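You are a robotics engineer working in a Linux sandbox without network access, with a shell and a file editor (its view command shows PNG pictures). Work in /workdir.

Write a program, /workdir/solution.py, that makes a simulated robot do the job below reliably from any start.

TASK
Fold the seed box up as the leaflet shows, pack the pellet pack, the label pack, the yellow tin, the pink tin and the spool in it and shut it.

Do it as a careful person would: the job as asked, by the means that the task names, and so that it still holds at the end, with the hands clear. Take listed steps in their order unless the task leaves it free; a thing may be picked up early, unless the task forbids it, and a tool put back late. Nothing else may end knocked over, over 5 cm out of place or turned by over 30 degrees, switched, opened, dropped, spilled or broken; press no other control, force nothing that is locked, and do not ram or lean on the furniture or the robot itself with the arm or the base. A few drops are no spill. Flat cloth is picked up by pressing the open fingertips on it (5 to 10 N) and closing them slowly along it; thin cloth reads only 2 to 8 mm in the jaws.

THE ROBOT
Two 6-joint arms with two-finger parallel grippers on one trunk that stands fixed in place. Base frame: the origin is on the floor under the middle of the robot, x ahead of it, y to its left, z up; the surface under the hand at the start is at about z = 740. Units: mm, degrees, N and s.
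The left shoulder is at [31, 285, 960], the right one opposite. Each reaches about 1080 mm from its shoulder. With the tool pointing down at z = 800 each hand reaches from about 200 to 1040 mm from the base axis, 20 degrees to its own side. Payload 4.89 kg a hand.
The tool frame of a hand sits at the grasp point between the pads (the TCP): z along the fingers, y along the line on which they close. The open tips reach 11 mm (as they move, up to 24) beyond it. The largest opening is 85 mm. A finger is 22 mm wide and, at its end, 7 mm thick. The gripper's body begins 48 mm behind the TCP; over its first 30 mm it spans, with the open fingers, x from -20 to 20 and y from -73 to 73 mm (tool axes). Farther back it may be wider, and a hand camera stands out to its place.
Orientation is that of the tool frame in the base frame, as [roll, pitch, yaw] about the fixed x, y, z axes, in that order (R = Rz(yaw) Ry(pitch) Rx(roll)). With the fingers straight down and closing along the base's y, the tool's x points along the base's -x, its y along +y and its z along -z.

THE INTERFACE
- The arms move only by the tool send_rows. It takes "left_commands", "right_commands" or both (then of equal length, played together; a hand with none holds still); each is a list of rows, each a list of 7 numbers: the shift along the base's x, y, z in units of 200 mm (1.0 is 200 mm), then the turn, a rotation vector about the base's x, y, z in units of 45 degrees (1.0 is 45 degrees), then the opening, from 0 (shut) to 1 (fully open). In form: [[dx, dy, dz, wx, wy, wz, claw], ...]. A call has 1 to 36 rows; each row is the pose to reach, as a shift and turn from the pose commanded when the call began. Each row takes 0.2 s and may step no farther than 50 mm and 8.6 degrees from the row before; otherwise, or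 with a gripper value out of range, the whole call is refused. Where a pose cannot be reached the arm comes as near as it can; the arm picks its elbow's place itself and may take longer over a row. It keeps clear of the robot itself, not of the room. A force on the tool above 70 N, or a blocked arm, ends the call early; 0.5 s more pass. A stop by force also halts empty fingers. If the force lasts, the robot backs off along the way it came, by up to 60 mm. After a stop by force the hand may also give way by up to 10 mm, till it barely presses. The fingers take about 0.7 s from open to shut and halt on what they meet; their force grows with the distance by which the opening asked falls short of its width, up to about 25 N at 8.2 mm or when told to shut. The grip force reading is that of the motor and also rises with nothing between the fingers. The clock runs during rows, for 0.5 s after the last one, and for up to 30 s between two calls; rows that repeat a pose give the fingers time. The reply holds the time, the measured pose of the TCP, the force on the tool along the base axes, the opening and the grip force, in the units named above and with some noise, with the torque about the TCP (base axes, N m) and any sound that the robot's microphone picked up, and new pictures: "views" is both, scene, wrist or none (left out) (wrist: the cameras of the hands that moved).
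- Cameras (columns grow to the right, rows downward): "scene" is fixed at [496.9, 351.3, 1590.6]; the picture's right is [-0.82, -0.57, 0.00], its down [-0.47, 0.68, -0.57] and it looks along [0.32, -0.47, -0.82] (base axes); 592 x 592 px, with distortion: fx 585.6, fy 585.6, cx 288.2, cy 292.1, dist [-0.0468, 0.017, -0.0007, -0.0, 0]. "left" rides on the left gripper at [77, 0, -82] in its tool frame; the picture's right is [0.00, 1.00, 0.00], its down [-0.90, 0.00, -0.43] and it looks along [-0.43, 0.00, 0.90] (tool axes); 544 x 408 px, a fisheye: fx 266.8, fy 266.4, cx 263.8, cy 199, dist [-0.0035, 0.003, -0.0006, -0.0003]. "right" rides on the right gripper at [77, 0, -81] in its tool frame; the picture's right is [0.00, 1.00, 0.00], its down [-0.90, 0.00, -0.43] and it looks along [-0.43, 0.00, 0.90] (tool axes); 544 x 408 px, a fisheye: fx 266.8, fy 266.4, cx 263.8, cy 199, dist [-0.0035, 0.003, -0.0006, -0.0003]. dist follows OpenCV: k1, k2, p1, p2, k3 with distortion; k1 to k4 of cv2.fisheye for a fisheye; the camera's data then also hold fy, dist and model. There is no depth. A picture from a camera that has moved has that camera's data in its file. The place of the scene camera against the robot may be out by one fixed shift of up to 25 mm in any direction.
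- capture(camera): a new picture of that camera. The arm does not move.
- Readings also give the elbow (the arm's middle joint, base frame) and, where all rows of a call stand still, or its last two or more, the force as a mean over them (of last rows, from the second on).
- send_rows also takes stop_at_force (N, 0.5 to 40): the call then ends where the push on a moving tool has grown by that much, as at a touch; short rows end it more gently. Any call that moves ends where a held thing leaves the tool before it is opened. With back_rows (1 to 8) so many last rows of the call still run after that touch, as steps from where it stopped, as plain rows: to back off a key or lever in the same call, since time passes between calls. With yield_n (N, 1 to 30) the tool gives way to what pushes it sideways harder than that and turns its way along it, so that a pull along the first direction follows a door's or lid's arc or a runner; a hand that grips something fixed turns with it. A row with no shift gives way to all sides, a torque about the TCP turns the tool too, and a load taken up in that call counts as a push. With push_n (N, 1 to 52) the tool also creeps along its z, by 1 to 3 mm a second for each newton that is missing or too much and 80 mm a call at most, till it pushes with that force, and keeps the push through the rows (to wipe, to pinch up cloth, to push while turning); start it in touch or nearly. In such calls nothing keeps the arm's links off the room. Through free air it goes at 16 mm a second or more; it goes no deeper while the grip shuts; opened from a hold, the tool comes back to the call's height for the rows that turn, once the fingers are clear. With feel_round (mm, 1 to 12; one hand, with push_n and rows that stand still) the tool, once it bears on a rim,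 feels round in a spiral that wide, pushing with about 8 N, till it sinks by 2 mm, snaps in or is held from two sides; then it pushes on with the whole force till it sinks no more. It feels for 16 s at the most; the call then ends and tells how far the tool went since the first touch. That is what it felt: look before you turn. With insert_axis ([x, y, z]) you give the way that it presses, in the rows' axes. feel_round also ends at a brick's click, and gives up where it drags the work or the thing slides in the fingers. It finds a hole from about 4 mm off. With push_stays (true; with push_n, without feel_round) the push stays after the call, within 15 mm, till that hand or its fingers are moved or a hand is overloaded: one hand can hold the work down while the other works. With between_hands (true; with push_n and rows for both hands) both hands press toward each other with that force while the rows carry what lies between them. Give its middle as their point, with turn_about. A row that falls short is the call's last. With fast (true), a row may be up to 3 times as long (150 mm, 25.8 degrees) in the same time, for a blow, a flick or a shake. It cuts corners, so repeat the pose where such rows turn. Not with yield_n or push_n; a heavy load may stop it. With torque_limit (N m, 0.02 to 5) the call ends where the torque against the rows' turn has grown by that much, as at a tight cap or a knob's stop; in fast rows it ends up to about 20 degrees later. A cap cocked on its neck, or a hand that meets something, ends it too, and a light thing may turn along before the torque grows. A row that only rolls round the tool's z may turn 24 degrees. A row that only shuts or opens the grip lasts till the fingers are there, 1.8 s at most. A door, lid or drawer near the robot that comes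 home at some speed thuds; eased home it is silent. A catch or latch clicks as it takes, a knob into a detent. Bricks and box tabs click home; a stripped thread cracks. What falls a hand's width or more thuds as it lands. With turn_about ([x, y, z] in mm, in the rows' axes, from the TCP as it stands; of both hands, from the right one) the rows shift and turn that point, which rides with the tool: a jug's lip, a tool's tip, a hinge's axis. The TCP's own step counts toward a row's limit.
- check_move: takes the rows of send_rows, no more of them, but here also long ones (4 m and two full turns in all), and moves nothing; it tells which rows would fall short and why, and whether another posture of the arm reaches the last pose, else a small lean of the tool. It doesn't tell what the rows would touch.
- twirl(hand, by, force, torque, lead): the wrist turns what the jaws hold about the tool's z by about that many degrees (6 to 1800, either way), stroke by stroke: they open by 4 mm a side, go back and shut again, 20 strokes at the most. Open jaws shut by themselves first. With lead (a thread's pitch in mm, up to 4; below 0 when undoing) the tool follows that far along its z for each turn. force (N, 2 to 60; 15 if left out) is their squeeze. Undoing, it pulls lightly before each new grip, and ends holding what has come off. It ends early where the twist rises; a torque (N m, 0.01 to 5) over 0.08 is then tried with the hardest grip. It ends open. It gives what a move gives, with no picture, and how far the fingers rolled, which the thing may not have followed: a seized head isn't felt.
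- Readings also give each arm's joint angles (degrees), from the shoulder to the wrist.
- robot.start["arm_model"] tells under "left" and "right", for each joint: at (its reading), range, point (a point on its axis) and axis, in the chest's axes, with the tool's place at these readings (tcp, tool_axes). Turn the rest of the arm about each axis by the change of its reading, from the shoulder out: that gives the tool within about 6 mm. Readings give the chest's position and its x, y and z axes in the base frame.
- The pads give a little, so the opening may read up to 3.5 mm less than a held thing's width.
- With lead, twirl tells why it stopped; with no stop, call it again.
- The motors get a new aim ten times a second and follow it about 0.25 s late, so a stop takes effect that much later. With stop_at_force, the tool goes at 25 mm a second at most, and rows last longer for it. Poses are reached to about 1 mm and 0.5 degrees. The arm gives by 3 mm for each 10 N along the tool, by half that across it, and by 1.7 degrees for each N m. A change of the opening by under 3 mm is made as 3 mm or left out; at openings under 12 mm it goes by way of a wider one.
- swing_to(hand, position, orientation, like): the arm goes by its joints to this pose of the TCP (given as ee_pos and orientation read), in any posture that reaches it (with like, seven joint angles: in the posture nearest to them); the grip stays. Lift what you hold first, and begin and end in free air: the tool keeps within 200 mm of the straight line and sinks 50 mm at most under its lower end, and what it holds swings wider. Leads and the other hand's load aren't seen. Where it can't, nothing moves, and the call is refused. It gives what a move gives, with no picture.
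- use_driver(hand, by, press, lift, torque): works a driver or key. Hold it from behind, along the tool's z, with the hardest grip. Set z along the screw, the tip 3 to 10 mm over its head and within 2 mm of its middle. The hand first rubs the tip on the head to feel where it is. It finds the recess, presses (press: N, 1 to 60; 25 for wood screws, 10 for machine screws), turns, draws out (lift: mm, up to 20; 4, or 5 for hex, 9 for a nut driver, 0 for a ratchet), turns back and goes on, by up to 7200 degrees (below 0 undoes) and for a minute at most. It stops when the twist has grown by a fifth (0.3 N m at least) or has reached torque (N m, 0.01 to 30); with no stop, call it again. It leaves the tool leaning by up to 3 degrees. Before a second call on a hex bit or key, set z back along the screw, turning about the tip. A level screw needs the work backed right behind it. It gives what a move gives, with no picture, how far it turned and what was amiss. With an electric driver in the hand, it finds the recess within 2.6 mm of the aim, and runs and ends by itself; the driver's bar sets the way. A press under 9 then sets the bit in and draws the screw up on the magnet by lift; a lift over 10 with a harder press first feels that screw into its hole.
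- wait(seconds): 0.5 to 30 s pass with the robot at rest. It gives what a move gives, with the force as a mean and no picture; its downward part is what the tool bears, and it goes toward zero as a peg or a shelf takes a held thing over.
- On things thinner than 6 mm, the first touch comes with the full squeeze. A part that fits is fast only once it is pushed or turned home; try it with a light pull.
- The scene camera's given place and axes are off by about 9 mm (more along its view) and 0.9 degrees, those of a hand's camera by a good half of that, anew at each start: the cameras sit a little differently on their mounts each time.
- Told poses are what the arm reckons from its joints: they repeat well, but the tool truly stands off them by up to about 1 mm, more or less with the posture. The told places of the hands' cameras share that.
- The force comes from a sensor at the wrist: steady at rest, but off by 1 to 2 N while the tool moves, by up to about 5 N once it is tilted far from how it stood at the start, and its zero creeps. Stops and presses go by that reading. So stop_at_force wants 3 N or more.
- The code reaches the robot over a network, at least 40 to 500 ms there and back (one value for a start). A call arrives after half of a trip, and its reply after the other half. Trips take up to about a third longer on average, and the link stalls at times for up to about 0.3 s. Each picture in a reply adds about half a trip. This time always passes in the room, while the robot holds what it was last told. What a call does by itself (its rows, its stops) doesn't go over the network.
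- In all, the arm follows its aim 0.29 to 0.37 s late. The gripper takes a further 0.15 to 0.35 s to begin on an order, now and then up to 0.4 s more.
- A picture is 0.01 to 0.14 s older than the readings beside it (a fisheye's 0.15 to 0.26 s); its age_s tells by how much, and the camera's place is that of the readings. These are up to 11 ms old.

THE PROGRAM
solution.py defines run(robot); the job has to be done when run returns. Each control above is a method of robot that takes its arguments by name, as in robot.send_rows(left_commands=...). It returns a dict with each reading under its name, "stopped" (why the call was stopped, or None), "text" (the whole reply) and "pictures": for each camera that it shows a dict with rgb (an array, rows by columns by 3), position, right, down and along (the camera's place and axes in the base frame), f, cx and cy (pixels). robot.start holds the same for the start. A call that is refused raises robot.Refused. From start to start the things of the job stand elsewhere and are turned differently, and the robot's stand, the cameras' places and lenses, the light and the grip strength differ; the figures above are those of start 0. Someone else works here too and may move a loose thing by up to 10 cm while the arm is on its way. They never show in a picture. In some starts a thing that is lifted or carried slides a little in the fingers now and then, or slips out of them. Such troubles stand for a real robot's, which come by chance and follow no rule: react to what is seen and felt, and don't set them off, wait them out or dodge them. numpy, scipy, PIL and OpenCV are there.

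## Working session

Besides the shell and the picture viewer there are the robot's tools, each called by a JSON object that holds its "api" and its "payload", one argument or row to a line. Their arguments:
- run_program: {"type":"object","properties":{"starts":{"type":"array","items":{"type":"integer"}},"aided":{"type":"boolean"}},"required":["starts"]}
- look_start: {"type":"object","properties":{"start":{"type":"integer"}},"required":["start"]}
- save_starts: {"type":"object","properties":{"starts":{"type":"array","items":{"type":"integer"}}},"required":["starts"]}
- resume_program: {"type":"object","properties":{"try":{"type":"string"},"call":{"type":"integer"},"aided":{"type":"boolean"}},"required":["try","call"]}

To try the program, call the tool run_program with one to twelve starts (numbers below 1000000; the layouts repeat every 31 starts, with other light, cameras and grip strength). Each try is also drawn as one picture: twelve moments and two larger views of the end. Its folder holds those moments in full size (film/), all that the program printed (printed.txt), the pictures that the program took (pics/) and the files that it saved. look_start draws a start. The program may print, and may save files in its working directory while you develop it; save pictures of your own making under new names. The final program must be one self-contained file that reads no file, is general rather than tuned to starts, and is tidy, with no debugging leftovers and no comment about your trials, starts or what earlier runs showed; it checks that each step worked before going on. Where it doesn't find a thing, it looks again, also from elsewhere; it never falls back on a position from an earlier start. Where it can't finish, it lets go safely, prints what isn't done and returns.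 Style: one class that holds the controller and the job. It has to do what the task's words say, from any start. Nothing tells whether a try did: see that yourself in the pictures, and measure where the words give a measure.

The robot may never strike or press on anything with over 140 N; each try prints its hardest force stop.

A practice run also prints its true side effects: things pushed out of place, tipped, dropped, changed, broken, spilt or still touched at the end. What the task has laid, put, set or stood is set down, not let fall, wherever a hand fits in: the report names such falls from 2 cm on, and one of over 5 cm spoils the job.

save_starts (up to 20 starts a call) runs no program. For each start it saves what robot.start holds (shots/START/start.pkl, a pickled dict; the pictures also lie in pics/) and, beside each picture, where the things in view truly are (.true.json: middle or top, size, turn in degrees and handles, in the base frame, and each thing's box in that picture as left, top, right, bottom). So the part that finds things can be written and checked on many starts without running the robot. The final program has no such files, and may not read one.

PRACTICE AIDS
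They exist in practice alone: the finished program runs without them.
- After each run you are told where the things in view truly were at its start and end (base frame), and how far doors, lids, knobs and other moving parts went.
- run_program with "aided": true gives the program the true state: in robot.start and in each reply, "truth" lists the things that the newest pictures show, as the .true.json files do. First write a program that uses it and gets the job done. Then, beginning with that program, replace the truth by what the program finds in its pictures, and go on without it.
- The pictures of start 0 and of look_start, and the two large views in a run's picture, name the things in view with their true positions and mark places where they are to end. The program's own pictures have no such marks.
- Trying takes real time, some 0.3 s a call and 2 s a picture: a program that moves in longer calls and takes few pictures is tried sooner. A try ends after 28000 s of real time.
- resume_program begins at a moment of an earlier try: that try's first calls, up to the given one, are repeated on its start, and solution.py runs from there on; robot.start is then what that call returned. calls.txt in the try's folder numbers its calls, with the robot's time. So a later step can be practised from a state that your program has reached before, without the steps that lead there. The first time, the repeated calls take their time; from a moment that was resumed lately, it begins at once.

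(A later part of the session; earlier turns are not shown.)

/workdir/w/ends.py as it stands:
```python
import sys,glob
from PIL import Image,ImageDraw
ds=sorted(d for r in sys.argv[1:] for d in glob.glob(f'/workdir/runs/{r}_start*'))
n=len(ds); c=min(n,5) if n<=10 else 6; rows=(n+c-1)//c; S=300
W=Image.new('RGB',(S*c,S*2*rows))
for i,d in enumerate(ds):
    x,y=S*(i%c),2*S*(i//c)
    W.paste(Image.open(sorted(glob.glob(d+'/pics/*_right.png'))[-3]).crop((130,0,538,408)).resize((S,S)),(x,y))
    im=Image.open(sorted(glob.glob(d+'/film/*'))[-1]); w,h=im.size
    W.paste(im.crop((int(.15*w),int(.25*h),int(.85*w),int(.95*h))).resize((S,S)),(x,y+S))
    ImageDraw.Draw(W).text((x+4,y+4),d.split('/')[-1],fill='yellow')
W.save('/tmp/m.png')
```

{"api": "run_program", "payload": {
  "starts": [96,122,126,128,130,132,133,136,142,146,148,152],
  "aided": false
}}

```text
start 96: the program ran to its end; ended at 950 s after 346 calls; force stops 0; side effects: none; picture: runs/068_start96/film.png
truly, at the start (base frame, mm): seed box middle [781.0, -228.0, 741.0], turned -166.0 degrees; pellet pack middle [944.0, 18.0, 752.0], turned 134.0 degrees; seed box inside top [782.0, -230.0, 743.0], turned -166.0 degrees; label pack middle [792.0, 250.0, 750.0], turned -158.0 degrees; yellow tin middle [691.0, 73.0, 751.0], turned -17.0 degrees; pink tin middle [819.0, 66.0, 751.0], turned -41.0 degrees; spool middle [912.0, 165.0, 753.0], turned -112.0 degrees; seed box right back ear middle [686.0, -368.0, 741.0], turned to 0.0 degrees (shut 90.0, open 0.0); seed box right side middle [658.0, -259.0, 741.0], turned to 0.0 degrees (shut 90.0, open 0.0); seed box right lid wing middle [723.0, -473.0, 741.0], turned to 0.0 degrees (shut 90.0, open 0.0); seed box back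 wall middle [809.0, -337.0, 741.0], turned to -0.0 degrees (shut 90.0, open 0.0); seed box right front ear middle [630.0, -150.0, 741.0], turned to -0.0 degrees (shut 90.0, open 0.0); seed box lid middle [835.0, -441.0, 741.0], turned to 0.0 degrees (shut 90.0, open 0.0); seed box front wall middle [754.0, -119.0, 741.0], turned to -0.0 degrees (shut 90.0, open 0.0); seed box wall top middle [746.0, -91.0, 741.0], turned to -0.0 degrees (shut 90.0, open 0.0); seed box inner wall middle [739.0, -64.0, 741.0], turned to -0.0 degrees (shut 90.0, open 0.0)
truly, at the end (base frame, mm): seed box middle [703.0, -138.0, 741.0], turned -180.0 degrees; spool middle [644.0, -170.0, 756.0], turned -96.0 degrees; seed box wall top middle [703.0, -55.0, 793.0], turned to 87.6 degrees (shut 90.0, open 0.0); seed box front wall middle [703.0, -51.0, 767.0], turned to 89.4 degrees (shut 90.0, open 0.0); seed box inner wall middle [703.0, -58.0, 768.0], turned to 91.6 degrees (shut 90.0, open 0.0); seed box back wall middle [704.0, -226.0, 767.0], turned to 87.5 degrees (shut 90.0, open 0.0); seed box lid middle [703.0, -145.0, 792.0], turned to 92.6 degrees (shut 90.0, open 0.0); seed box right lid wing middle [607.0, -143.0, 772.0], turned to 91.5 degrees (shut 90.0, open 0.0); seed box right side middle [602.0, -139.0, 767.0], turned to 90.0 degrees (shut 90.0, open 0.0); seed box left side middle [805.0, -137.0, 767.0], turned to 89.7 degrees (shut 90.0, open 0.0)
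truly, parts that move: seed box right back ear turns from 90 (shut) to 0 (open) degrees: 0 at the start, -39.9 to 168.8 on the way, 89.5 at the end; seed box right side turns from 90 (shut) to 0 (open) degrees: 0 at the start, 0 to 149.8 on the way, 90 at the end; seed box right lid wing turns from 90 (shut) to 0 (open) degrees: 0 at the start, 0 to 157.5 on the way, 91.5 at the end; seed box back wall turns from 90 (shut) to 0 (open) degrees: -0 at the start, -0.1 to 89.4 on the way, 87.5 at the end; seed box right front ear turns from 90 (shut) to 0 (open) degrees: -0 at the start, -40 to 165.1 on the way, 89.6 at the end; seed box lid turns from 90 (shut) to 0 (open) degrees: 0 at the start, -1.3 to 92.6 on the way, 92.6 at the end; seed box front wall turns from 90 (shut) to 0 (open) degrees: -0 at the start, -0 to 90.5 on the way, 89.4 at the end; seed box wall top turns from 90 (shut) to 0 (open) degrees: -0 at the start, -0 to 98.1 on the way, 87.6 at the end
The seed box is folded, packed and shut.

start 122: the program ran to its end; ended at 951 s after 348 calls; force stops 0; side effects: none; picture: runs/068_start122/film.png
truly, at the start (base frame, mm): seed box middle [799.0, -173.0, 741.0], turned -165.0 degrees; pellet pack middle [968.0, 160.0, 752.0], turned 40.0 degrees; seed box inside top [800.0, -175.0, 743.0], turned -165.0 degrees; label pack middle [813.0, 251.0, 750.0], turned 131.0 degrees; yellow tin middle [765.0, 111.0, 751.0], turned 8.0 degrees; pink tin middle [982.0, 254.0, 751.0], turned 135.0 degrees; spool middle [651.0, 236.0, 753.0], turned 144.0 degrees; seed box right front ear middle [647.0, -97.0, 741.0], turned to -0.0 degrees (shut 90.0, open 0.0); seed box right side middle [676.0, -206.0, 741.0], turned to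 0.0 degrees (shut 90.0, open 0.0); seed box right back ear middle [706.0, -314.0, 741.0], turned to 0.0 degrees (shut 90.0, open 0.0); seed box front wall middle [770.0, -65.0, 741.0], turned to -0.0 degrees (shut 90.0, open 0.0); seed box wall top middle [762.0, -37.0, 741.0], turned to -0.0 degrees (shut 90.0, open 0.0); seed box inner wall middle [755.0, -9.0, 741.0], turned to -0.0 degrees (shut 90.0, open 0.0); seed box back wall middle [828.0, -281.0, 741.0], turned to -0.0 degrees (shut 90.0, open 0.0); seed box right lid wing middle [744.0, -418.0, 741.0], turned to 0.0 degrees (shut 90.0, open 0.0)
truly, at the end (base frame, mm): seed box middle [705.0, -141.0, 741.0], turned -179.0 degrees; pink tin middle [701.0, -181.0, 754.0], turned 146.0 degrees; spool middle [644.0, -174.0, 756.0], turned 163.0 degrees; seed box wall top middle [704.0, -58.0, 793.0], turned to 89.3 degrees (shut 90.0, open 0.0); seed box front wall middle [704.0, -54.0, 767.0], turned to 89.4 degrees (shut 90.0, open 0.0); seed box right front ear middle [631.0, -59.0, 767.0], turned to 89.6 degrees (shut 90.0, open 0.0); seed box lid flap middle [704.0, -66.0, 774.0], turned to 87.9 degrees (shut 90.0, open 0.0); seed box inner wall middle [704.0, -62.0, 768.0], turned to 89.9 degrees (shut 90.0, open 0.0); seed box back wall middle [706.0, -229.0, 767.0], turned to 87.5 degrees (shut 90.0, open 0.0); seed box right back ear middle [632.0, -226.0, 767.0], turned to 89.4 degrees (shut 90.0, open 0.0); seed box left back ear middle [779.0, -224.0, 767.0], turned to 89.4 degrees (shut 90.0, open 0.0); seed box lid middle [705.0, -148.0, 794.0], turned to 91.7 degrees (shut 90.0, open 0.0); seed box right lid wing middle [609.0, -146.0, 774.0], turned to 94.1 degrees (shut 90.0, open 0.0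); seed box right side middle [603.0, -142.0, 767.0], turned to 89.7 degrees (shut 90.0, open 0.0); seed box left lid wing middle [800.0, -144.0, 774.0], turned to 94.7 degrees (shut 90.0, open 0.0); seed box left side middle [806.0, -140.0, 767.0], turned to 89.3 degrees (shut 90.0, open 0.0)
truly, parts that move: seed box right front ear turns from 90 (shut) to 0 (open) degrees: -0 at the start, -46.5 to 163.6 on the way, 89.6 at the end; seed box right side turns from 90 (shut) to 0 (open) degrees: 0 at the start, 0 to 151.6 on the way, 89.7 at the end; seed box right back ear turns from 90 (shut) to 0 (open) degrees: 0 at the start, -46.5 to 168.2 on the way, 89.4 at the end; seed box front wall turns from 90 (shut) to 0 (open) degrees: -0 at the start, -0 to 90.5 on the way, 89.4 at the end; seed box wall top turns from 90 (shut) to 0 (open) degrees: -0 at the start, -0.1 to 98.1 on the way, 89.3 at the end; seed box inner wall turns from 90 (shut) to 0 (open) degrees: -0 at the start, -0 to 109.3 on the way, 89.9 at the end; seed box back wall turns from 90 (shut) to 0 (open) degrees: -0 at the start, -0 to 90.1 on the way, 87.5 at the end; seed box right lid wing turns from 90 (shut) to 0 (open) degrees: 0 at the start, 0 to 161.8 on the way, 94.1 at the end
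The seed box is folded, packed and shut.

start 126: the program ran to its end; ended at 908 s after 350 calls; force stops 0; side effects: none; picture: runs/068_start126/film.png
truly, at the start (base frame, mm): seed box middle [739.0, -177.0, 741.0], turned 177.0 degrees; pellet pack middle [976.0, 115.0, 752.0], turned 122.0 degrees; seed box inside top [739.0, -178.0, 743.0], turned 177.0 degrees; label pack middle [700.0, 213.0, 750.0], turned -35.0 degrees; yellow tin middle [806.0, 182.0, 751.0], turned -148.0 degrees; pink tin middle [881.0, 71.0, 751.0], turned 39.0 degrees; spool middle [928.0, 275.0, 753.0], turned -121.0 degrees; seed box right side middle [612.0, -169.0, 741.0], turned to 0.0 degrees (shut 90.0, open 0.0); seed box right back ear middle [606.0, -281.0, 741.0], turned to 0.0 degrees (shut 90.0, open 0.0); seed box right front ear middle [619.0, -57.0, 741.0], turned to -0.0 degrees (shut 90.0, open 0.0); seed box back wall middle [733.0, -289.0, 741.0], turned to -0.0 degrees (shut 90.0, open 0.0); seed box front wall middle [746.0, -65.0, 741.0], turned to -0.0 degrees (shut 90.0, open 0.0); seed box wall top middle [747.0, -36.0, 741.0], turned to -0.0 degrees (shut 90.0, open 0.0); seed box inner wall middle [749.0, -8.0, 741.0], turned to -0.0 degrees (shut 90.0, open 0.0); seed box left side middle [866.0, -184.0, 741.0], turned to 0.0 degrees (shut 90.0, open 0.0); seed box right lid wing middle [610.0, -392.0, 741.0], turned to 0.0 degrees (shut 90.0, open 0.0)
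truly, at the end (base frame, mm): spool middle [647.0, -170.0, 756.0], turned -106.0 degrees; seed box wall top middle [702.0, -53.0, 793.0], turned to 87.1 degrees (shut 90.0, open 0.0); seed box front wall middle [702.0, -50.0, 767.0], turned to 89.4 degrees (shut 90.0, open 0.0); seed box inner wall middle [702.0, -57.0, 768.0], turned to 92.1 degrees (shut 90.0, open 0.0); seed box back wall middle [706.0, -224.0, 767.0], turned to 87.5 degrees (shut 90.0, open 0.0); seed box lid middle [704.0, -144.0, 793.0], turned to 92.1 degrees (shut 90.0, open 0.0); seed box right lid wing middle [608.0, -142.0, 773.0], turned to 92.0 degrees (shut 90.0, open 0.0); seed box right side middle [603.0, -138.0, 767.0], turned to 90.3 degrees (shut 90.0, open 0.0); seed box left side middle [806.0, -135.0, 767.0], turned to 89.6 degrees (shut 90.0, open 0.0)
truly, parts that move: seed box right side turns from 90 (shut) to 0 (open) degrees: 0 at the start, 0 to 151.9 on the way, 90.3 at the end; seed box right back ear turns from 90 (shut) to 0 (open) degrees: 0 at the start, -47.7 to 169.3 on the way, 89.5 at the end; seed box right front ear turns from 90 (shut) to 0 (open) degrees: -0 at the start, -47.7 to 163.3 on the way, 89.6 at the end; seed box back wall turns from 90 (shut) to 0 (open) degrees: -0 at the start, -0.1 to 89.4 on the way, 87.5 at the end; seed box front wall turns from 90 (shut) to 0 (open) degrees: -0 at the start, -0 to 90.5 on the way, 89.4 at the end; seed box wall top turns from 90 (shut) to 0 (open) degrees: -0 at the start, -0.1 to 98 on the way, 87.1 at the end; seed box inner wall turns from 90 (shut) to 0 (open) degrees: -0 at the start, -0 to 109.5 on the way, 92.1 at the end; seed box left side turns from 90 (shut) to 0 (open) degrees: 0 at the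 start, 0 to 151.5 on the way, 89.6 at the end
The seed box is folded, packed and shut.

start 128: the program ran to its end; ended at 913 s after 350 calls; force stops 0; side effects: none; picture: runs/068_start128/film.png
truly, at the start (base frame, mm): seed box middle [744.0, -280.0, 741.0], turned -176.0 degrees; pellet pack middle [668.0, -15.0, 752.0], turned -64.0 degrees; seed box inside top [744.0, -281.0, 743.0], turned -176.0 degrees; label pack middle [980.0, 30.0, 750.0], turned 39.0 degrees; yellow tin middle [883.0, -47.0, 751.0], turned 22.0 degrees; pink tin middle [762.0, 42.0, 751.0], turned -124.0 degrees; spool middle [741.0, 206.0, 753.0], turned -145.0 degrees; seed box right back ear middle [626.0, -400.0, 741.0], turned to 0.0 degrees (shut 90.0, open 0.0); seed box right side middle [617.0, -289.0, 741.0], turned to 0.0 degrees (shut 90.0, open 0.0); seed box right lid wing middle [644.0, -510.0, 741.0], turned to 0.0 degrees (shut 90.0, open 0.0); seed box back wall middle [752.0, -392.0, 741.0], turned to -0.0 degrees (shut 90.0, open 0.0); seed box lid middle [760.0, -498.0, 741.0], turned to 0.0 degrees (shut 90.0, open 0.0); seed box right front ear middle [609.0, -177.0, 741.0], turned to -0.0 degrees (shut 90.0, open 0.0); seed box lid flap middle [768.0, -600.0, 741.0], turned to 0.0 degrees (shut 90.0, open 0.0); seed box front wall middle [736.0, -168.0, 741.0], turned to -0.0 degrees (shut 90.0, open 0.0); seed box left back ear middle [879.0, -382.0, 741.0], turned to 0.0 degrees (shut 90.0, open 0.0)
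truly, at the end (base frame, mm): seed box middle [705.0, -143.0, 741.0], turned -179.0 degrees; yellow tin middle [766.0, -168.0, 754.0], turned 54.0 degrees; pink tin middle [707.0, -182.0, 754.0], turned -95.0 degrees; spool middle [651.0, -174.0, 756.0], turned -127.0 degrees; seed box wall top middle [703.0, -59.0, 793.0], turned to 90.3 degrees (shut 90.0, open 0.0); seed box front wall middle [702.0, -56.0, 767.0], turned to 89.4 degrees (shut 90.0, open 0.0); seed box right front ear middle [630.0, -61.0, 767.0], turned to 89.6 degrees (shut 90.0, open 0.0); seed box inner wall middle [703.0, -63.0, 767.0], turned to 88.9 degrees (shut 90.0, open 0.0); seed box lid flap middle [703.0, -67.0, 771.0], turned to 87.1 degrees (shut 90.0, open 0.0); seed box back wall middle [707.0, -230.0, 767.0], turned to 87.5 degrees (shut 90.0, open 0.0); seed box left back ear middle [780.0, -224.0, 767.0], turned to 89.4 degrees (shut 90.0, open 0.0); seed box lid middle [705.0, -150.0, 792.0], turned to 92.6 degrees (shut 90.0, open 0.0); seed box right lid wing middle [610.0, -149.0, 772.0], turned to 95.4 degrees (shut 90.0, open 0.0); seed box right side middle [603.0, -145.0, 767.0], turned to 89.9 degrees (shut 90.0, open 0.0); seed box left lid wing middle [800.0, -144.0, 772.0], turned to 94.4 degrees (shut 90.0, open 0.0); seed box left side middle [806.0, -140.0, 767.0], turned to 89.6 degrees (shut 90.0, open 0.0)
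truly, parts that move: seed box right back ear turns from 90 (shut) to 0 (open) degrees: 0 at the start, -54.2 to 167.9 on the way, 89.5 at the end; seed box right side turns from 90 (shut) to 0 (open) degrees: 0 at the start, 0 to 153.7 on the way, 89.9 at the end; seed box right lid wing turns from 90 (shut) to 0 (open) degrees: 0 at the start, 0 to 164.7 on the way, 95.4 at the end; seed box back wall turns from 90 (shut) to 0 (open) degrees: -0 at the start, -0.1 to 89.6 on the way, 87.5 at the end; seed box lid turns from 90 (shut) to 0 (open) degrees: 0 at the start, -1.5 to 92.6 on the way, 92.6 at the end; seed box right front ear turns from 90 (shut) to 0 (open) degrees: -0 at the start, -54.2 to 164.3 on the way, 89.6 at the end; seed box lid flap turns from 90 (shut) to 0 (open) degrees: 0 at the start, 0 to 120.1 on the way, 87.1 at the end; seed box front wall turns from 90 (shut) to 0 (open) degrees: -0 at the start, -0 to 90.6 on the way, 89.4 at the end
The seed box is folded, packed and shut.

start 130: the program ran to its end; ended at 942 s after 365 calls; force stops 0; side effects: none; picture: runs/068_start130/film.png
truly, at the start (base frame, mm): seed box middle [807.0, -219.0, 741.0], turned 162.0 degrees; pellet pack middle [970.0, 6.0, 752.0], turned 111.0 degrees; seed box inside top [807.0, -220.0, 743.0], turned 162.0 degrees; label pack middle [1006.0, 227.0, 750.0], turned -28.0 degrees; yellow tin middle [766.0, 65.0, 751.0], turned 27.0 degrees; pink tin middle [861.0, 234.0, 751.0], turned 85.0 degrees; spool middle [863.0, 71.0, 753.0], turned 34.0 degrees; seed box right back ear middle [652.0, -286.0, 741.0], turned to 0.0 degrees (shut 90.0, open 0.0); seed box right side middle [687.0, -179.0, 741.0], turned to 0.0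 degrees (shut 90.0, open 0.0); seed box right lid wing middle [627.0, -394.0, 741.0], turned to 0.0 degrees (shut 90.0, open 0.0); seed box back wall middle [772.0, -325.0, 741.0], turned to -0.0 degrees (shut 90.0, open 0.0); seed box lid middle [739.0, -427.0, 741.0], turned to 0.0 degrees (shut 90.0, open 0.0); seed box right front ear middle [722.0, -72.0, 741.0], turned to -0.0 degrees (shut 90.0, open 0.0); seed box front wall middle [842.0, -112.0, 741.0], turned to -0.0 degrees (shut 90.0, open 0.0); seed box left back ear middle [893.0, -364.0, 741.0], turned to 0.0 degrees (shut 90.0, open 0.0); seed box lid flap middle [707.0, -525.0, 741.0], turned to 0.0 degrees (shut 90.0, open 0.0)
truly, at the end (base frame, mm): seed box middle [754.0, -139.0, 741.0], turned -180.0 degrees; pellet pack middle [708.0, -112.0, 755.0], turned -179.0 degrees; label pack middle [794.0, -107.0, 753.0], turned 2.0 degrees; yellow tin middle [812.0, -168.0, 754.0], turned 54.0 degrees; pink tin middle [753.0, -180.0, 754.0], turned 98.0 degrees; spool middle [695.0, -172.0, 756.0], turned 57.0 degrees; seed box wall top middle [753.0, -56.0, 793.0], turned to 88.5 degrees (shut 90.0, open 0.0); seed box front wall middle [753.0, -52.0, 767.0], turned to 89.4 degrees (shut 90.0, open 0.0); seed box inner wall middle [753.0, -60.0, 768.0], turned to 90.7 degrees (shut 90.0, open 0.0); seed box back wall middle [755.0, -227.0, 767.0], turned to 87.5 degrees (shut 90.0, open 0.0); seed box left back ear middle [828.0, -222.0, 767.0], turned to 89.4 degrees (shut 90.0, open 0.0); seed box lid middle [754.0, -146.0, 792.0], turned to 92.5 degrees (shut 90.0, open 0.0); seed box right lid wing middle [657.0, -144.0, 773.0], turned to 90.2 degrees (shut 90.0, open 0.0); seed box right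 side middle [652.0, -140.0, 767.0], turned to 90.1 degrees (shut 90.0, open 0.0); seed box left lid wing middle [849.0, -142.0, 773.0], turned to 94.6 degrees (shut 90.0, open 0.0); seed box left side middle [856.0, -138.0, 767.0], turned to 89.5 degrees (shut 90.0, open 0.0)
truly, parts that move: seed box right back ear turns from 90 (shut) to 0 (open) degrees: 0 at the start, -40.1 to 169 on the way, 89.6 at the end; seed box right side turns from 90 (shut) to 0 (open) degrees: 0 at the start, 0 to 149.9 on the way, 90.1 at the end; seed box right lid wing turns from 90 (shut) to 0 (open) degrees: 0 at the start, 0 to 155.9 on the way, 90.2 at the end; seed box back wall turns from 90 (shut) to 0 (open) degrees: -0 at the start, -0 to 89.1 on the way, 87.5 at the end; seed box lid turns from 90 (shut) to 0 (open) degrees: 0 at the start, -1.3 to 92.5 on the way, 92.5 at the end; seed box right front ear turns from 90 (shut) to 0 (open) degrees: -0 at the start, -40.2 to 164.6 on the way, 89.6 at the end; seed box front wall turns from 90 (shut) to 0 (open) degrees: -0 at the start, -0 to 90.7 on the way, 89.4 at the end; seed box left back ear turns from 90 (shut) to 0 (open) degrees: 0 at the start, -40.7 to 167.4 on the way, 89.4 at the end
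The seed box is folded, packed and shut.

start 132: the program ran to its end; ended at 953 s after 379 calls; force stops 0; side effects: none; picture: runs/068_start132/film.png
truly, at the start (base frame, mm): seed box middle [802.0, -141.0, 741.0], turned -177.0 degrees; pellet pack middle [635.0, 17.0, 752.0], turned -171.0 degrees; seed box inside top [802.0, -143.0, 743.0], turned -177.0 degrees; label pack middle [806.0, 192.0, 750.0], turned 17.0 degrees; yellow tin middle [668.0, 204.0, 751.0], turned 99.0 degrees; pink tin middle [931.0, 175.0, 751.0], turned -73.0 degrees; spool middle [1038.0, 201.0, 753.0], turned 36.0 degrees; seed box right side middle [675.0, -148.0, 741.0], turned to 0.0 degrees (shut 90.0, open 0.0); seed box right back ear middle [682.0, -260.0, 741.0], turned to 0.0 degrees (shut 90.0, open 0.0); seed box right front ear middle [669.0, -36.0, 741.0], turned to -0.0 degrees (shut 90.0, open 0.0); seed box back wall middle [809.0, -253.0, 741.0], turned to -0.0 degrees (shut 90.0, open 0.0); seed box right lid wing middle [699.0, -370.0, 741.0], turned to 0.0 degrees (shut 90.0, open 0.0); seed box front wall middle [795.0, -29.0, 741.0], turned to -0.0 degrees (shut 90.0, open 0.0); seed box wall top middle [794.0, 0.0, 741.0], turned to -0.0 degrees (shut 90.0, open 0.0); seed box inner wall middle [792.0, 28.0, 741.0], turned to -0.0 degrees (shut 90.0, open 0.0); seed box lid middle [815.0, -360.0, 741.0], turned to 0.0 degrees (shut 90.0, open 0.0)
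truly, at the end (base frame, mm): seed box middle [705.0, -143.0, 741.0], turned -179.0 degrees; spool middle [644.0, -175.0, 756.0], turned 50.0 degrees; seed box wall top middle [702.0, -60.0, 793.0], turned to 88.5 degrees (shut 90.0, open 0.0); seed box front wall middle [702.0, -56.0, 767.0], turned to 89.4 degrees (shut 90.0, open 0.0); seed box right front ear middle [630.0, -62.0, 767.0], turned to 89.6 degrees (shut 90.0, open 0.0); seed box inner wall middle [703.0, -63.0, 768.0], turned to 90.7 degrees (shut 90.0, open 0.0); seed box back wall middle [707.0, -230.0, 767.0], turned to 88.6 degrees (shut 90.0, open 0.0); seed box lid middle [705.0, -149.0, 792.0], turned to 91.8 degrees (shut 90.0, open 0.0); seed box right lid wing middle [609.0, -149.0, 772.0], turned to 93.2 degrees (shut 90.0, open 0.0); seed box right side middle [603.0, -146.0, 767.0], turned to 89.3 degrees (shut 90.0, open 0.0); seed box left side middle [806.0, -140.0, 767.0], turned to 89.3 degrees (shut 90.0, open 0.0)
truly, parts that move: seed box right side turns from 90 (shut) to 0 (open) degrees: 0 at the start, 0 to 151.3 on the way, 89.3 at the end; seed box right back ear turns from 90 (shut) to 0 (open) degrees: 0 at the start, -45.5 to 167.2 on the way, 89.5 at the end; seed box right front ear turns from 90 (shut) to 0 (open) degrees: -0 at the start, -45.6 to 163.8 on the way, 89.6 at the end; seed box back wall turns from 90 (shut) to 0 (open) degrees: -0 at the start, -0.1 to 89.8 on the way, 88.6 at the end; seed box right lid wing turns from 90 (shut) to 0 (open) degrees: 0 at the start, 0 to 160.8 on the way, 93.2 at the end; seed box front wall turns from 90 (shut) to 0 (open) degrees: -0 at the start, -0 to 90.7 on the way, 89.4 at the end; seed box wall top turns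 from 90 (shut) to 0 (open) degrees: -0 at the start, -0 to 98.3 on the way, 88.5 at the end; seed box inner wall turns from 90 (shut) to 0 (open) degrees: -0 at the start, -0 to 109.9 on the way, 90.7 at the end
The seed box is folded, packed and shut.

start 133: the program ran to its end; ended at 1011 s after 366 calls; force stops 0; side effects: none; picture: runs/068_start133/film.png
truly, at the start (base frame, mm): seed box middle [752.0, -245.0, 741.0], turned 173.0 degrees; pellet pack middle [655.0, 28.0, 752.0], turned -159.0 degrees; seed box inside top [752.0, -247.0, 743.0], turned 173.0 degrees; label pack middle [860.0, 242.0, 750.0], turned 96.0 degrees; yellow tin middle [898.0, 75.0, 751.0], turned -42.0 degrees; pink tin middle [952.0, -24.0, 751.0], turned 1.0 degrees; spool middle [638.0, 169.0, 753.0], turned 156.0 degrees; seed box right side middle [626.0, -229.0, 741.0], turned to 0.0 degrees (shut 90.0, open 0.0); seed box right back ear middle [612.0, -340.0, 741.0], turned to 0.0 degrees (shut 90.0, open 0.0); seed box right front ear middle [640.0, -117.0, 741.0], turned to -0.0 degrees (shut 90.0, open 0.0); seed box back wall middle [738.0, -356.0, 741.0], turned to -0.0 degrees (shut 90.0, open 0.0); seed box front wall middle [766.0, -134.0, 741.0], turned to -0.0 degrees (shut 90.0, open 0.0); seed box wall top middle [770.0, -105.0, 741.0], turned to -0.0 degrees (shut 90.0, open 0.0); seed box right lid wing middle [608.0, -451.0, 741.0], turned to 0.0 degrees (shut 90.0, open 0.0); seed box inner wall middle [773.0, -77.0, 741.0], turned to -0.0 degrees (shut 90.0, open 0.0); seed box lid middle [724.0, -462.0, 741.0], turned to 0.0 degrees (shut 90.0, open 0.0)
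truly, at the end (base frame, mm): seed box middle [705.0, -143.0, 741.0], turned -178.0 degrees; label pack middle [742.0, -110.0, 753.0], turned -178.0 degrees; yellow tin middle [760.0, -169.0, 754.0], turned -14.0 degrees; pink tin middle [702.0, -182.0, 754.0], turned 29.0 degrees; seed box wall top middle [702.0, -60.0, 793.0], turned to 89.0 degrees (shut 90.0, open 0.0); seed box front wall middle [702.0, -56.0, 767.0], turned to 89.4 degrees (shut 90.0, open 0.0); seed box right front ear middle [630.0, -62.0, 767.0], turned to 89.6 degrees (shut 90.0, open 0.0); seed box inner wall middle [702.0, -64.0, 768.0], turned to 90.3 degrees (shut 90.0, open 0.0); seed box back wall middle [707.0, -231.0, 767.0], turned to 87.4 degrees (shut 90.0, open 0.0); seed box left back ear middle [780.0, -225.0, 767.0], turned to 89.4 degrees (shut 90.0, open 0.0); seed box lid middle [705.0, -150.0, 795.0], turned to 90.8 degrees (shut 90.0, open 0.0); seed box right lid wing middle [609.0, -149.0, 775.0], turned to 94.0 degrees (shut 90.0, open 0.0); seed box right side middle [603.0, -146.0, 767.0], turned to 89.3 degrees (shut 90.0, open 0.0); seed box left side middle [806.0, -140.0, 767.0], turned to 89.3 degrees (shut 90.0, open 0.0)
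truly, parts that move: seed box right side turns from 90 (shut) to 0 (open) degrees: 0 at the start, 0 to 151 on the way, 89.3 at the end; seed box right back ear turns from 90 (shut) to 0 (open) degrees: 0 at the start, -44.5 to 167.4 on the way, 89.4 at the end; seed box right front ear turns from 90 (shut) to 0 (open) degrees: -0 at the start, -44.5 to 164.3 on the way, 89.6 at the end; seed box back wall turns from 90 (shut) to 0 (open) degrees: -0 at the start, -0.1 to 89.5 on the way, 87.4 at the end; seed box front wall turns from 90 (shut) to 0 (open) degrees: -0 at the start, -0 to 90.5 on the way, 89.4 at the end; seed box wall top turns from 90 (shut) to 0 (open) degrees: -0 at the start, -0.1 to 98.1 on the way, 89 at the end; seed box right lid wing turns from 90 (shut) to 0 (open) degrees: 0 at the start, 0 to 162.1 on the way, 94 at the end; seed box inner wall turns from 90 (shut) to 0 (open) degrees: -0 at the start, -0 to 109 on the way, 90.3 at the end
The seed box is folded, packed and shut.

start 136: the program ran to its end; ended at 1052 s after 365 calls; force stops 0; side effects: none; picture: runs/068_start136/film.png
truly, at the start (base frame, mm): seed box middle [734.0, -289.0, 741.0], turned 168.0 degrees; pellet pack middle [855.0, 36.0, 752.0], turned -15.0 degrees; seed box inside top [733.0, -290.0, 743.0], turned 168.0 degrees; label pack middle [694.0, 192.0, 750.0], turned -121.0 degrees; yellow tin middle [717.0, -10.0, 751.0], turned -136.0 degrees; pink tin middle [900.0, 143.0, 751.0], turned -179.0 degrees; spool middle [696.0, 69.0, 753.0], turned 13.0 degrees; seed box back wall middle [711.0, -398.0, 741.0], turned to -0.0 degrees (shut 90.0, open 0.0); seed box right back ear middle [586.0, -372.0, 741.0], turned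 to 0.0 degrees (shut 90.0, open 0.0); seed box right side middle [609.0, -262.0, 741.0], turned to 0.0 degrees (shut 90.0, open 0.0); seed box lid middle [688.0, -503.0, 741.0], turned to 0.0 degrees (shut 90.0, open 0.0); seed box left back ear middle [835.0, -424.0, 741.0], turned to 0.0 degrees (shut 90.0, open 0.0); seed box right lid wing middle [573.0, -482.0, 741.0], turned to 0.0 degrees (shut 90.0, open 0.0); seed box left side middle [858.0, -315.0, 741.0], turned to 0.0 degrees (shut 90.0, open 0.0); seed box left lid wing middle [802.0, -530.0, 741.0], turned to 0.0 degrees (shut 90.0, open 0.0); seed box front wall middle [757.0, -179.0, 741.0], turned to -0.0 degrees (shut 90.0, open 0.0)
truly, at the end (base frame, mm): seed box middle [704.0, -140.0, 741.0], turned -179.0 degrees; pellet pack middle [656.0, -112.0, 755.0], turned 1.0 degrees; yellow tin middle [759.0, -166.0, 754.0], turned -122.0 degrees; pink tin middle [701.0, -179.0, 754.0], turned -160.0 degrees; spool middle [644.0, -172.0, 756.0], turned 41.0 degrees; seed box wall top middle [703.0, -56.0, 793.0], turned to 85.7 degrees (shut 90.0, open 0.0); seed box front wall middle [703.0, -53.0, 767.0], turned to 89.5 degrees (shut 90.0, open 0.0); seed box inner wall middle [703.0, -60.0, 768.0], turned to 93.5 degrees (shut 90.0, open 0.0); seed box lid flap middle [703.0, -65.0, 770.0], turned to 86.8 degrees (shut 90.0, open 0.0); seed box back wall middle [705.0, -228.0, 767.0], turned to 87.6 degrees (shut 90.0, open 0.0); seed box right back ear middle [632.0, -224.0, 767.0], turned to 89.5 degrees (shut 90.0, open 0.0); seed box left back ear middle [778.0, -223.0, 767.0], turned to 89.5 degrees (shut 90.0, open 0.0); seed box lid middle [704.0, -147.0, 792.0], turned to 92.9 degrees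 (shut 90.0, open 0.0); seed box right lid wing middle [608.0, -145.0, 772.0], turned to 95.1 degrees (shut 90.0, open 0.0); seed box right side middle [602.0, -141.0, 767.0], turned to 91.0 degrees (shut 90.0, open 0.0); seed box left lid wing middle [799.0, -143.0, 772.0], turned to 95.3 degrees (shut 90.0, open 0.0)
truly, parts that move: seed box back wall turns from 90 (shut) to 0 (open) degrees: -0 at the start, -0.1 to 89.3 on the way, 87.6 at the end; seed box right back ear turns from 90 (shut) to 0 (open) degrees: 0 at the start, -47.5 to 167.9 on the way, 89.5 at the end; seed box right side turns from 90 (shut) to 0 (open) degrees: 0 at the start, 0 to 151.7 on the way, 91 at the end; seed box lid turns from 90 (shut) to 0 (open) degrees: 0 at the start, -1.4 to 92.9 on the way, 92.9 at the end; seed box left back ear turns from 90 (shut) to 0 (open) degrees: 0 at the start, -43.3 to 167.7 on the way, 89.5 at the end; seed box right lid wing turns from 90 (shut) to 0 (open) degrees: 0 at the start, 0 to 163.3 on the way, 95.1 at the end; seed box left side turns from 90 (shut) to 0 (open) degrees: 0 at the start, 0 to 150.8 on the way, 89.8 at the end; seed box left lid wing turns from 90 (shut) to 0 (open) degrees: 0 at the start, 0 to 163.3 on the way, 95.3 at the end
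The seed box is folded, packed and shut.

start 142: the program ran to its end; ended at 972 s after 352 calls; force stops 0; side effects: none; picture: runs/068_start142/film.png
truly, at the start (base frame, mm): seed box middle [776.0, -158.0, 741.0], turned 179.0 degrees; pellet pack middle [830.0, 189.0, 752.0], turned -130.0 degrees; seed box inside top [776.0, -160.0, 743.0], turned 179.0 degrees; label pack middle [652.0, 338.0, 750.0], turned 66.0 degrees; yellow tin middle [726.0, 146.0, 751.0], turned -21.0 degrees; pink tin middle [867.0, 94.0, 751.0], turned 3.0 degrees; spool middle [762.0, 295.0, 753.0], turned 96.0 degrees; seed box right back ear middle [647.0, -268.0, 741.0], turned to 0.0 degrees (shut 90.0, open 0.0); seed box right side middle [649.0, -156.0, 741.0], turned to 0.0 degrees (shut 90.0, open 0.0); seed box right lid wing middle [655.0, -379.0, 741.0], turned to 0.0 degrees (shut 90.0, open 0.0); seed box back wall middle [774.0, -270.0, 741.0], turned to -0.0 degrees (shut 90.0, open 0.0); seed box right front ear middle [651.0, -43.0, 741.0], turned to -0.0 degrees (shut 90.0, open 0.0); seed box lid middle [772.0, -377.0, 741.0], turned to 0.0 degrees (shut 90.0, open 0.0); seed box front wall middle [778.0, -46.0, 741.0], turned to -0.0 degrees (shut 90.0, open 0.0); seed box wall top middle [779.0, -17.0, 741.0], turned to -0.0 degrees (shut 90.0, open 0.0); seed box lid flap middle [770.0, -480.0, 741.0], turned to 0.0 degrees (shut 90.0, open 0.0)
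truly, at the end (base frame, mm): seed box middle [704.0, -138.0, 741.0], turned -180.0 degrees; spool middle [648.0, -171.0, 756.0], turned 106.0 degrees; seed box wall top middle [704.0, -55.0, 793.0], turned to 89.3 degrees (shut 90.0, open 0.0); seed box front wall middle [704.0, -52.0, 767.0], turned to 89.4 degrees (shut 90.0, open 0.0); seed box inner wall middle [704.0, -59.0, 768.0], turned to 89.9 degrees (shut 90.0, open 0.0); seed box back wall middle [705.0, -226.0, 767.0], turned to 87.5 degrees (shut 90.0, open 0.0); seed box lid middle [704.0, -146.0, 792.0], turned to 92.6 degrees (shut 90.0, open 0.0); seed box right lid wing middle [609.0, -143.0, 773.0], turned to 94.2 degrees (shut 90.0, open 0.0); seed box right side middle [603.0, -139.0, 767.0], turned to 90.6 degrees (shut 90.0, open 0.0); seed box left side middle [806.0, -138.0, 767.0], turned to 89.3 degrees (shut 90.0, open 0.0)
truly, parts that move: seed box right back ear turns from 90 (shut) to 0 (open) degrees: 0 at the start, -52.6 to 167.1 on the way, 89.5 at the end; seed box right side turns from 90 (shut) to 0 (open) degrees: 0 at the start, 0 to 153.1 on the way, 90.6 at the end; seed box right lid wing turns from 90 (shut) to 0 (open) degrees: 0 at the start, 0 to 162.3 on the way, 94.2 at the end; seed box back wall turns from 90 (shut) to 0 (open) degrees: -0 at the start, -0 to 89.1 on the way, 87.5 at the end; seed box right front ear turns from 90 (shut) to 0 (open) degrees: -0 at the start, -52.6 to 162.6 on the way, 89.6 at the end; seed box lid turns from 90 (shut) to 0 (open) degrees: 0 at the start, -1.3 to 92.6 on the way, 92.6 at the end; seed box front wall turns from 90 (shut) to 0 (open) degrees: -0 at the start, -0 to 90.5 on the way, 89.4 at the end; seed box wall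 top turns from 90 (shut) to 0 (open) degrees: -0 at the start, -0 to 98.2 on the way, 89.3 at the end
The seed box is folded, packed and shut.

start 146: the program ran to its end; ended at 925 s after 363 calls; force stops 0; side effects: none; picture: runs/068_start146/film.png
truly, at the start (base frame, mm): seed box middle [871.0, -253.0, 741.0], turned 154.0 degrees; pellet pack middle [747.0, 260.0, 752.0], turned 39.0 degrees; seed box inside top [870.0, -254.0, 743.0], turned 154.0 degrees; label pack middle [823.0, 76.0, 750.0], turned 62.0 degrees; yellow tin middle [928.0, 76.0, 751.0], turned 32.0 degrees; pink tin middle [862.0, 183.0, 751.0], turned -97.0 degrees; spool middle [697.0, 29.0, 753.0], turned 172.0 degrees; seed box right lid wing middle [668.0, -402.0, 741.0], turned to 0.0 degrees (shut 90.0, open 0.0); seed box right back ear middle [708.0, -298.0, 741.0], turned to 0.0 degrees (shut 90.0, open 0.0); seed box right side middle [757.0, -197.0, 741.0], turned to 0.0 degrees (shut 90.0, open 0.0); seed box lid middle [775.0, -450.0, 741.0], turned to 0.0 degrees (shut 90.0, open 0.0); seed box back wall middle [822.0, -354.0, 741.0], turned to -0.0 degrees (shut 90.0, open 0.0); seed box lid flap middle [730.0, -542.0, 741.0], turned to 0.0 degrees (shut 90.0, open 0.0); seed box right front ear middle [806.0, -96.0, 741.0], turned to -0.0 degrees (shut 90.0, open 0.0)
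truly, at the end (base frame, mm): seed box middle [755.0, -145.0, 741.0], turned -180.0 degrees; pellet pack middle [709.0, -115.0, 755.0], turned 0.0 degrees; label pack middle [797.0, -114.0, 753.0], turned 2.0 degrees; yellow tin middle [812.0, -172.0, 754.0], turned 55.0 degrees; pink tin middle [755.0, -184.0, 754.0], turned -80.0 degrees; spool middle [697.0, -176.0, 756.0], turned -156.0 degrees; seed box wall top middle [755.0, -61.0, 792.0], turned to 90.6 degrees (shut 90.0, open 0.0); seed box front wall middle [755.0, -58.0, 767.0], turned to 89.4 degrees (shut 90.0, open 0.0); seed box right front ear middle [682.0, -62.0, 767.0], turned to 89.6 degrees (shut 90.0, open 0.0); seed box inner wall middle [755.0, -65.0, 767.0], turned to 88.6 degrees (shut 90.0, open 0.0); seed box lid flap middle [755.0, -70.0, 770.0], turned to 86.8 degrees (shut 90.0, open 0.0); seed box back wall middle [756.0, -233.0, 767.0], turned to 87.6 degrees (shut 90.0, open 0.0); seed box right back ear middle [683.0, -229.0, 767.0], turned to 89.4 degrees (shut 90.0, open 0.0); seed box lid middle [755.0, -152.0, 792.0], turned to 92.9 degrees (shut 90.0, open 0.0); seed box right lid wing middle [659.0, -150.0, 772.0], turned to 92.0 degrees (shut 90.0, open 0.0); seed box right side middle [654.0, -146.0, 767.0], turned to 89.4 degrees (shut 90.0, open 0.0)
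truly, parts that move: seed box right lid wing turns from 90 (shut) to 0 (open) degrees: 0 at the start, 0 to 159 on the way, 92 at the end; seed box right back ear turns from 90 (shut) to 0 (open) degrees: 0 at the start, -44.2 to 166.3 on the way, 89.4 at the end; seed box right side turns from 90 (shut) to 0 (open) degrees: 0 at the start, 0 to 150.9 on the way, 89.4 at the end; seed box lid turns from 90 (shut) to 0 (open) degrees: 0 at the start, -1.4 to 92.9 on the way, 92.9 at the end; seed box back wall turns from 90 (shut) to 0 (open) degrees: -0 at the start, -0 to 89.5 on the way, 87.6 at the end; seed box lid flap turns from 90 (shut) to 0 (open) degrees: 0 at the start, 0 to 117.7 on the way, 86.8 at the end; seed box right front ear turns from 90 (shut) to 0 (open) degrees: -0 at the start, -44.3 to 164.1 on the way, 89.6 at the end; seed box front wall turns from 90 (shut) to 0 (open) degrees: -0 at the start, -0 to 90.8 on the way, 89.4 at the end
The seed box is folded, packed and shut.

start 148: the program ran to its end; ended at 930 s after 348 calls; force stops 0; side effects: none; picture: runs/068_start148/film.png
truly, at the start (base frame, mm): seed box middle [820.0, -201.0, 741.0], turned -176.0 degrees; pellet pack middle [906.0, 216.0, 752.0], turned -98.0 degrees; seed box inside top [820.0, -203.0, 743.0], turned -176.0 degrees; label pack middle [752.0, 227.0, 750.0], turned -116.0 degrees; yellow tin middle [984.0, 22.0, 751.0], turned 83.0 degrees; pink tin middle [796.0, 83.0, 751.0], turned -75.0 degrees; spool middle [918.0, 95.0, 753.0], turned -26.0 degrees; seed box right side middle [693.0, -210.0, 741.0], turned to 0.0 degrees (shut 90.0, open 0.0); seed box right front ear middle [685.0, -98.0, 741.0], turned to -0.0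 degrees (shut 90.0, open 0.0); seed box right back ear middle [701.0, -321.0, 741.0], turned to 0.0 degrees (shut 90.0, open 0.0); seed box front wall middle [812.0, -89.0, 741.0], turned to -0.0 degrees (shut 90.0, open 0.0); seed box back wall middle [828.0, -313.0, 741.0], turned to -0.0 degrees (shut 90.0, open 0.0); seed box right lid wing middle [719.0, -431.0, 741.0], turned to 0.0 degrees (shut 90.0, open 0.0); seed box wall top middle [810.0, -60.0, 741.0], turned to -0.0 degrees (shut 90.0, open 0.0); seed box inner wall middle [808.0, -32.0, 741.0], turned to -0.0 degrees (shut 90.0, open 0.0); seed box lid middle [836.0, -420.0, 741.0], turned to 0.0 degrees (shut 90.0, open 0.0)
truly, at the end (base frame, mm): seed box middle [755.0, -144.0, 741.0], turned -180.0 degrees; yellow tin middle [814.0, -172.0, 754.0], turned 111.0 degrees; spool middle [699.0, -176.0, 756.0], turned -9.0 degrees; seed box wall top middle [754.0, -61.0, 793.0], turned to 89.5 degrees (shut 90.0, open 0.0); seed box front wall middle [754.0, -58.0, 767.0], turned to 89.4 degrees (shut 90.0, open 0.0); seed box right front ear middle [682.0, -62.0, 767.0], turned to 89.6 degrees (shut 90.0, open 0.0); seed box lid flap middle [754.0, -69.0, 775.0], turned to 88.2 degrees (shut 90.0, open 0.0); seed box back wall middle [755.0, -232.0, 767.0], turned to 87.5 degrees (shut 90.0, open 0.0); seed box left back ear middle [829.0, -227.0, 767.0], turned to 89.4 degrees (shut 90.0, open 0.0); seed box lid middle [755.0, -152.0, 794.0], turned to 91.3 degrees (shut 90.0, open 0.0); seed box right lid wing middle [659.0, -149.0, 774.0], turned to 94.0 degrees (shut 90.0, open 0.0); seed box right side middle [653.0, -145.0, 767.0], turned to 89.3 degrees (shut 90.0, open 0.0); seed box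 left side middle [857.0, -144.0, 767.0], turned to 89.3 degrees (shut 90.0, open 0.0)
truly, parts that move: seed box right side turns from 90 (shut) to 0 (open) degrees: 0 at the start, 0 to 153.3 on the way, 89.3 at the end; seed box right front ear turns from 90 (shut) to 0 (open) degrees: -0 at the start, -52.7 to 164.7 on the way, 89.6 at the end; seed box right back ear turns from 90 (shut) to 0 (open) degrees: 0 at the start, -52.7 to 168 on the way, 89.4 at the end; seed box front wall turns from 90 (shut) to 0 (open) degrees: -0 at the start, -0 to 90.6 on the way, 89.4 at the end; seed box back wall turns from 90 (shut) to 0 (open) degrees: -0 at the start, -0.1 to 89.2 on the way, 87.5 at the end; seed box right lid wing turns from 90 (shut) to 0 (open) degrees: 0 at the start, 0 to 162 on the way, 94 at the end; seed box wall top turns from 90 (shut) to 0 (open) degrees: -0 at the start, -0 to 98.3 on the way, 89.5 at the end; seed box inner wall turns from 90 (shut) to 0 (open) degrees: -0 at the start, -0 to 108.7 on the way, 89.7 at the end
The seed box is folded, packed and shut.

start 152: the program ran to its end; ended at 994 s after 392 calls; force stops 0; side effects: none; picture: runs/068_start152/film.png
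truly, at the start (base frame, mm): seed box middle [783.0, -248.0, 741.0], turned -3.0 degrees; pellet pack middle [832.0, 256.0, 752.0], turned 177.0 degrees; seed box inside top [783.0, -246.0, 743.0], turned -3.0 degrees; label pack middle [918.0, 345.0, 750.0], turned -140.0 degrees; yellow tin middle [696.0, 207.0, 751.0], turned -90.0 degrees; pink tin middle [774.0, 166.0, 751.0], turned 44.0 degrees; spool middle [920.0, 150.0, 753.0], turned -22.0 degrees; seed box left side middle [656.0, -242.0, 741.0], turned to 0.0 degrees (shut 90.0, open 0.0); seed box left back ear middle [662.0, -130.0, 741.0], turned to 0.0 degrees (shut 90.0, open 0.0); seed box left front ear middle [650.0, -354.0, 741.0], turned to -0.0 degrees (shut 90.0, open 0.0); seed box left lid wing middle [678.0, -20.0, 741.0], turned to 0.0 degrees (shut 90.0, open 0.0); seed box back wall middle [789.0, -136.0, 741.0], turned to -0.0 degrees (shut 90.0, open 0.0); seed box front wall middle [777.0, -360.0, 741.0], turned to -0.0 degrees (shut 90.0, open 0.0); seed box wall top middle [776.0, -389.0, 741.0], turned to -0.0 degrees (shut 90.0, open 0.0); seed box lid middle [794.0, -29.0, 741.0], turned to 0.0 degrees (shut 90.0, open 0.0)
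truly, at the end (base frame, mm): seed box middle [705.0, -141.0, 741.0], turned -179.0 degrees; spool middle [648.0, -172.0, 756.0], turned -4.0 degrees; seed box wall top middle [703.0, -57.0, 793.0], turned to 89.2 degrees (shut 90.0, open 0.0); seed box front wall middle [703.0, -54.0, 767.0], turned to 89.4 degrees (shut 90.0, open 0.0); seed box right front ear middle [631.0, -59.0, 767.0], turned to 89.6 degrees (shut 90.0, open 0.0); seed box inner wall middle [703.0, -61.0, 768.0], turned to 90.0 degrees (shut 90.0, open 0.0); seed box back wall middle [708.0, -229.0, 767.0], turned to 87.6 degrees (shut 90.0, open 0.0); seed box lid middle [706.0, -148.0, 792.0], turned to 92.8 degrees (shut 90.0, open 0.0); seed box right lid wing middle [610.0, -147.0, 772.0], turned to 93.5 degrees (shut 90.0, open 0.0); seed box right side middle [604.0, -143.0, 767.0], turned to 89.7 degrees (shut 90.0, open 0.0); seed box left side middle [807.0, -138.0, 767.0], turned to 89.5 degrees (shut 90.0, open 0.0)
truly, parts that move: seed box left side turns from 90 (shut) to 0 (open) degrees: 0 at the start, 0 to 150.7 on the way, 89.5 at the end; seed box left back ear turns from 90 (shut) to 0 (open) degrees: 0 at the start, -42.9 to 168.7 on the way, 89.4 at the end; seed box left front ear turns from 90 (shut) to 0 (open) degrees: -0 at the start, -42.9 to 162.8 on the way, 89.6 at the end; seed box left lid wing turns from 90 (shut) to 0 (open) degrees: 0 at the start, 0 to 163.3 on the way, 94.5 at the end; seed box back wall turns from 90 (shut) to 0 (open) degrees: -0 at the start, -0 to 90.1 on the way, 87.6 at the end; seed box front wall turns from 90 (shut) to 0 (open) degrees: -0 at the start, -0.2 to 90.5 on the way, 89.4 at the end; seed box wall top turns from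 90 (shut) to 0 (open) degrees: -0 at the start, -0 to 98.1 on the way, 89.2 at the end; seed box lid turns from 90 (shut) to 0 (open) degrees: 0 at the start, -1.2 to 92.8 on the way, 92.8 at the end
The seed box is folded, packed and shut.
```

```bash
cd /workdir/w; cp ../solution.py final_068.py; cat ../runs/068_*/printed.txt | sort | uniq -c; python ends.py 068
```

```text
     12 The seed box is folded, packed and shut.
```

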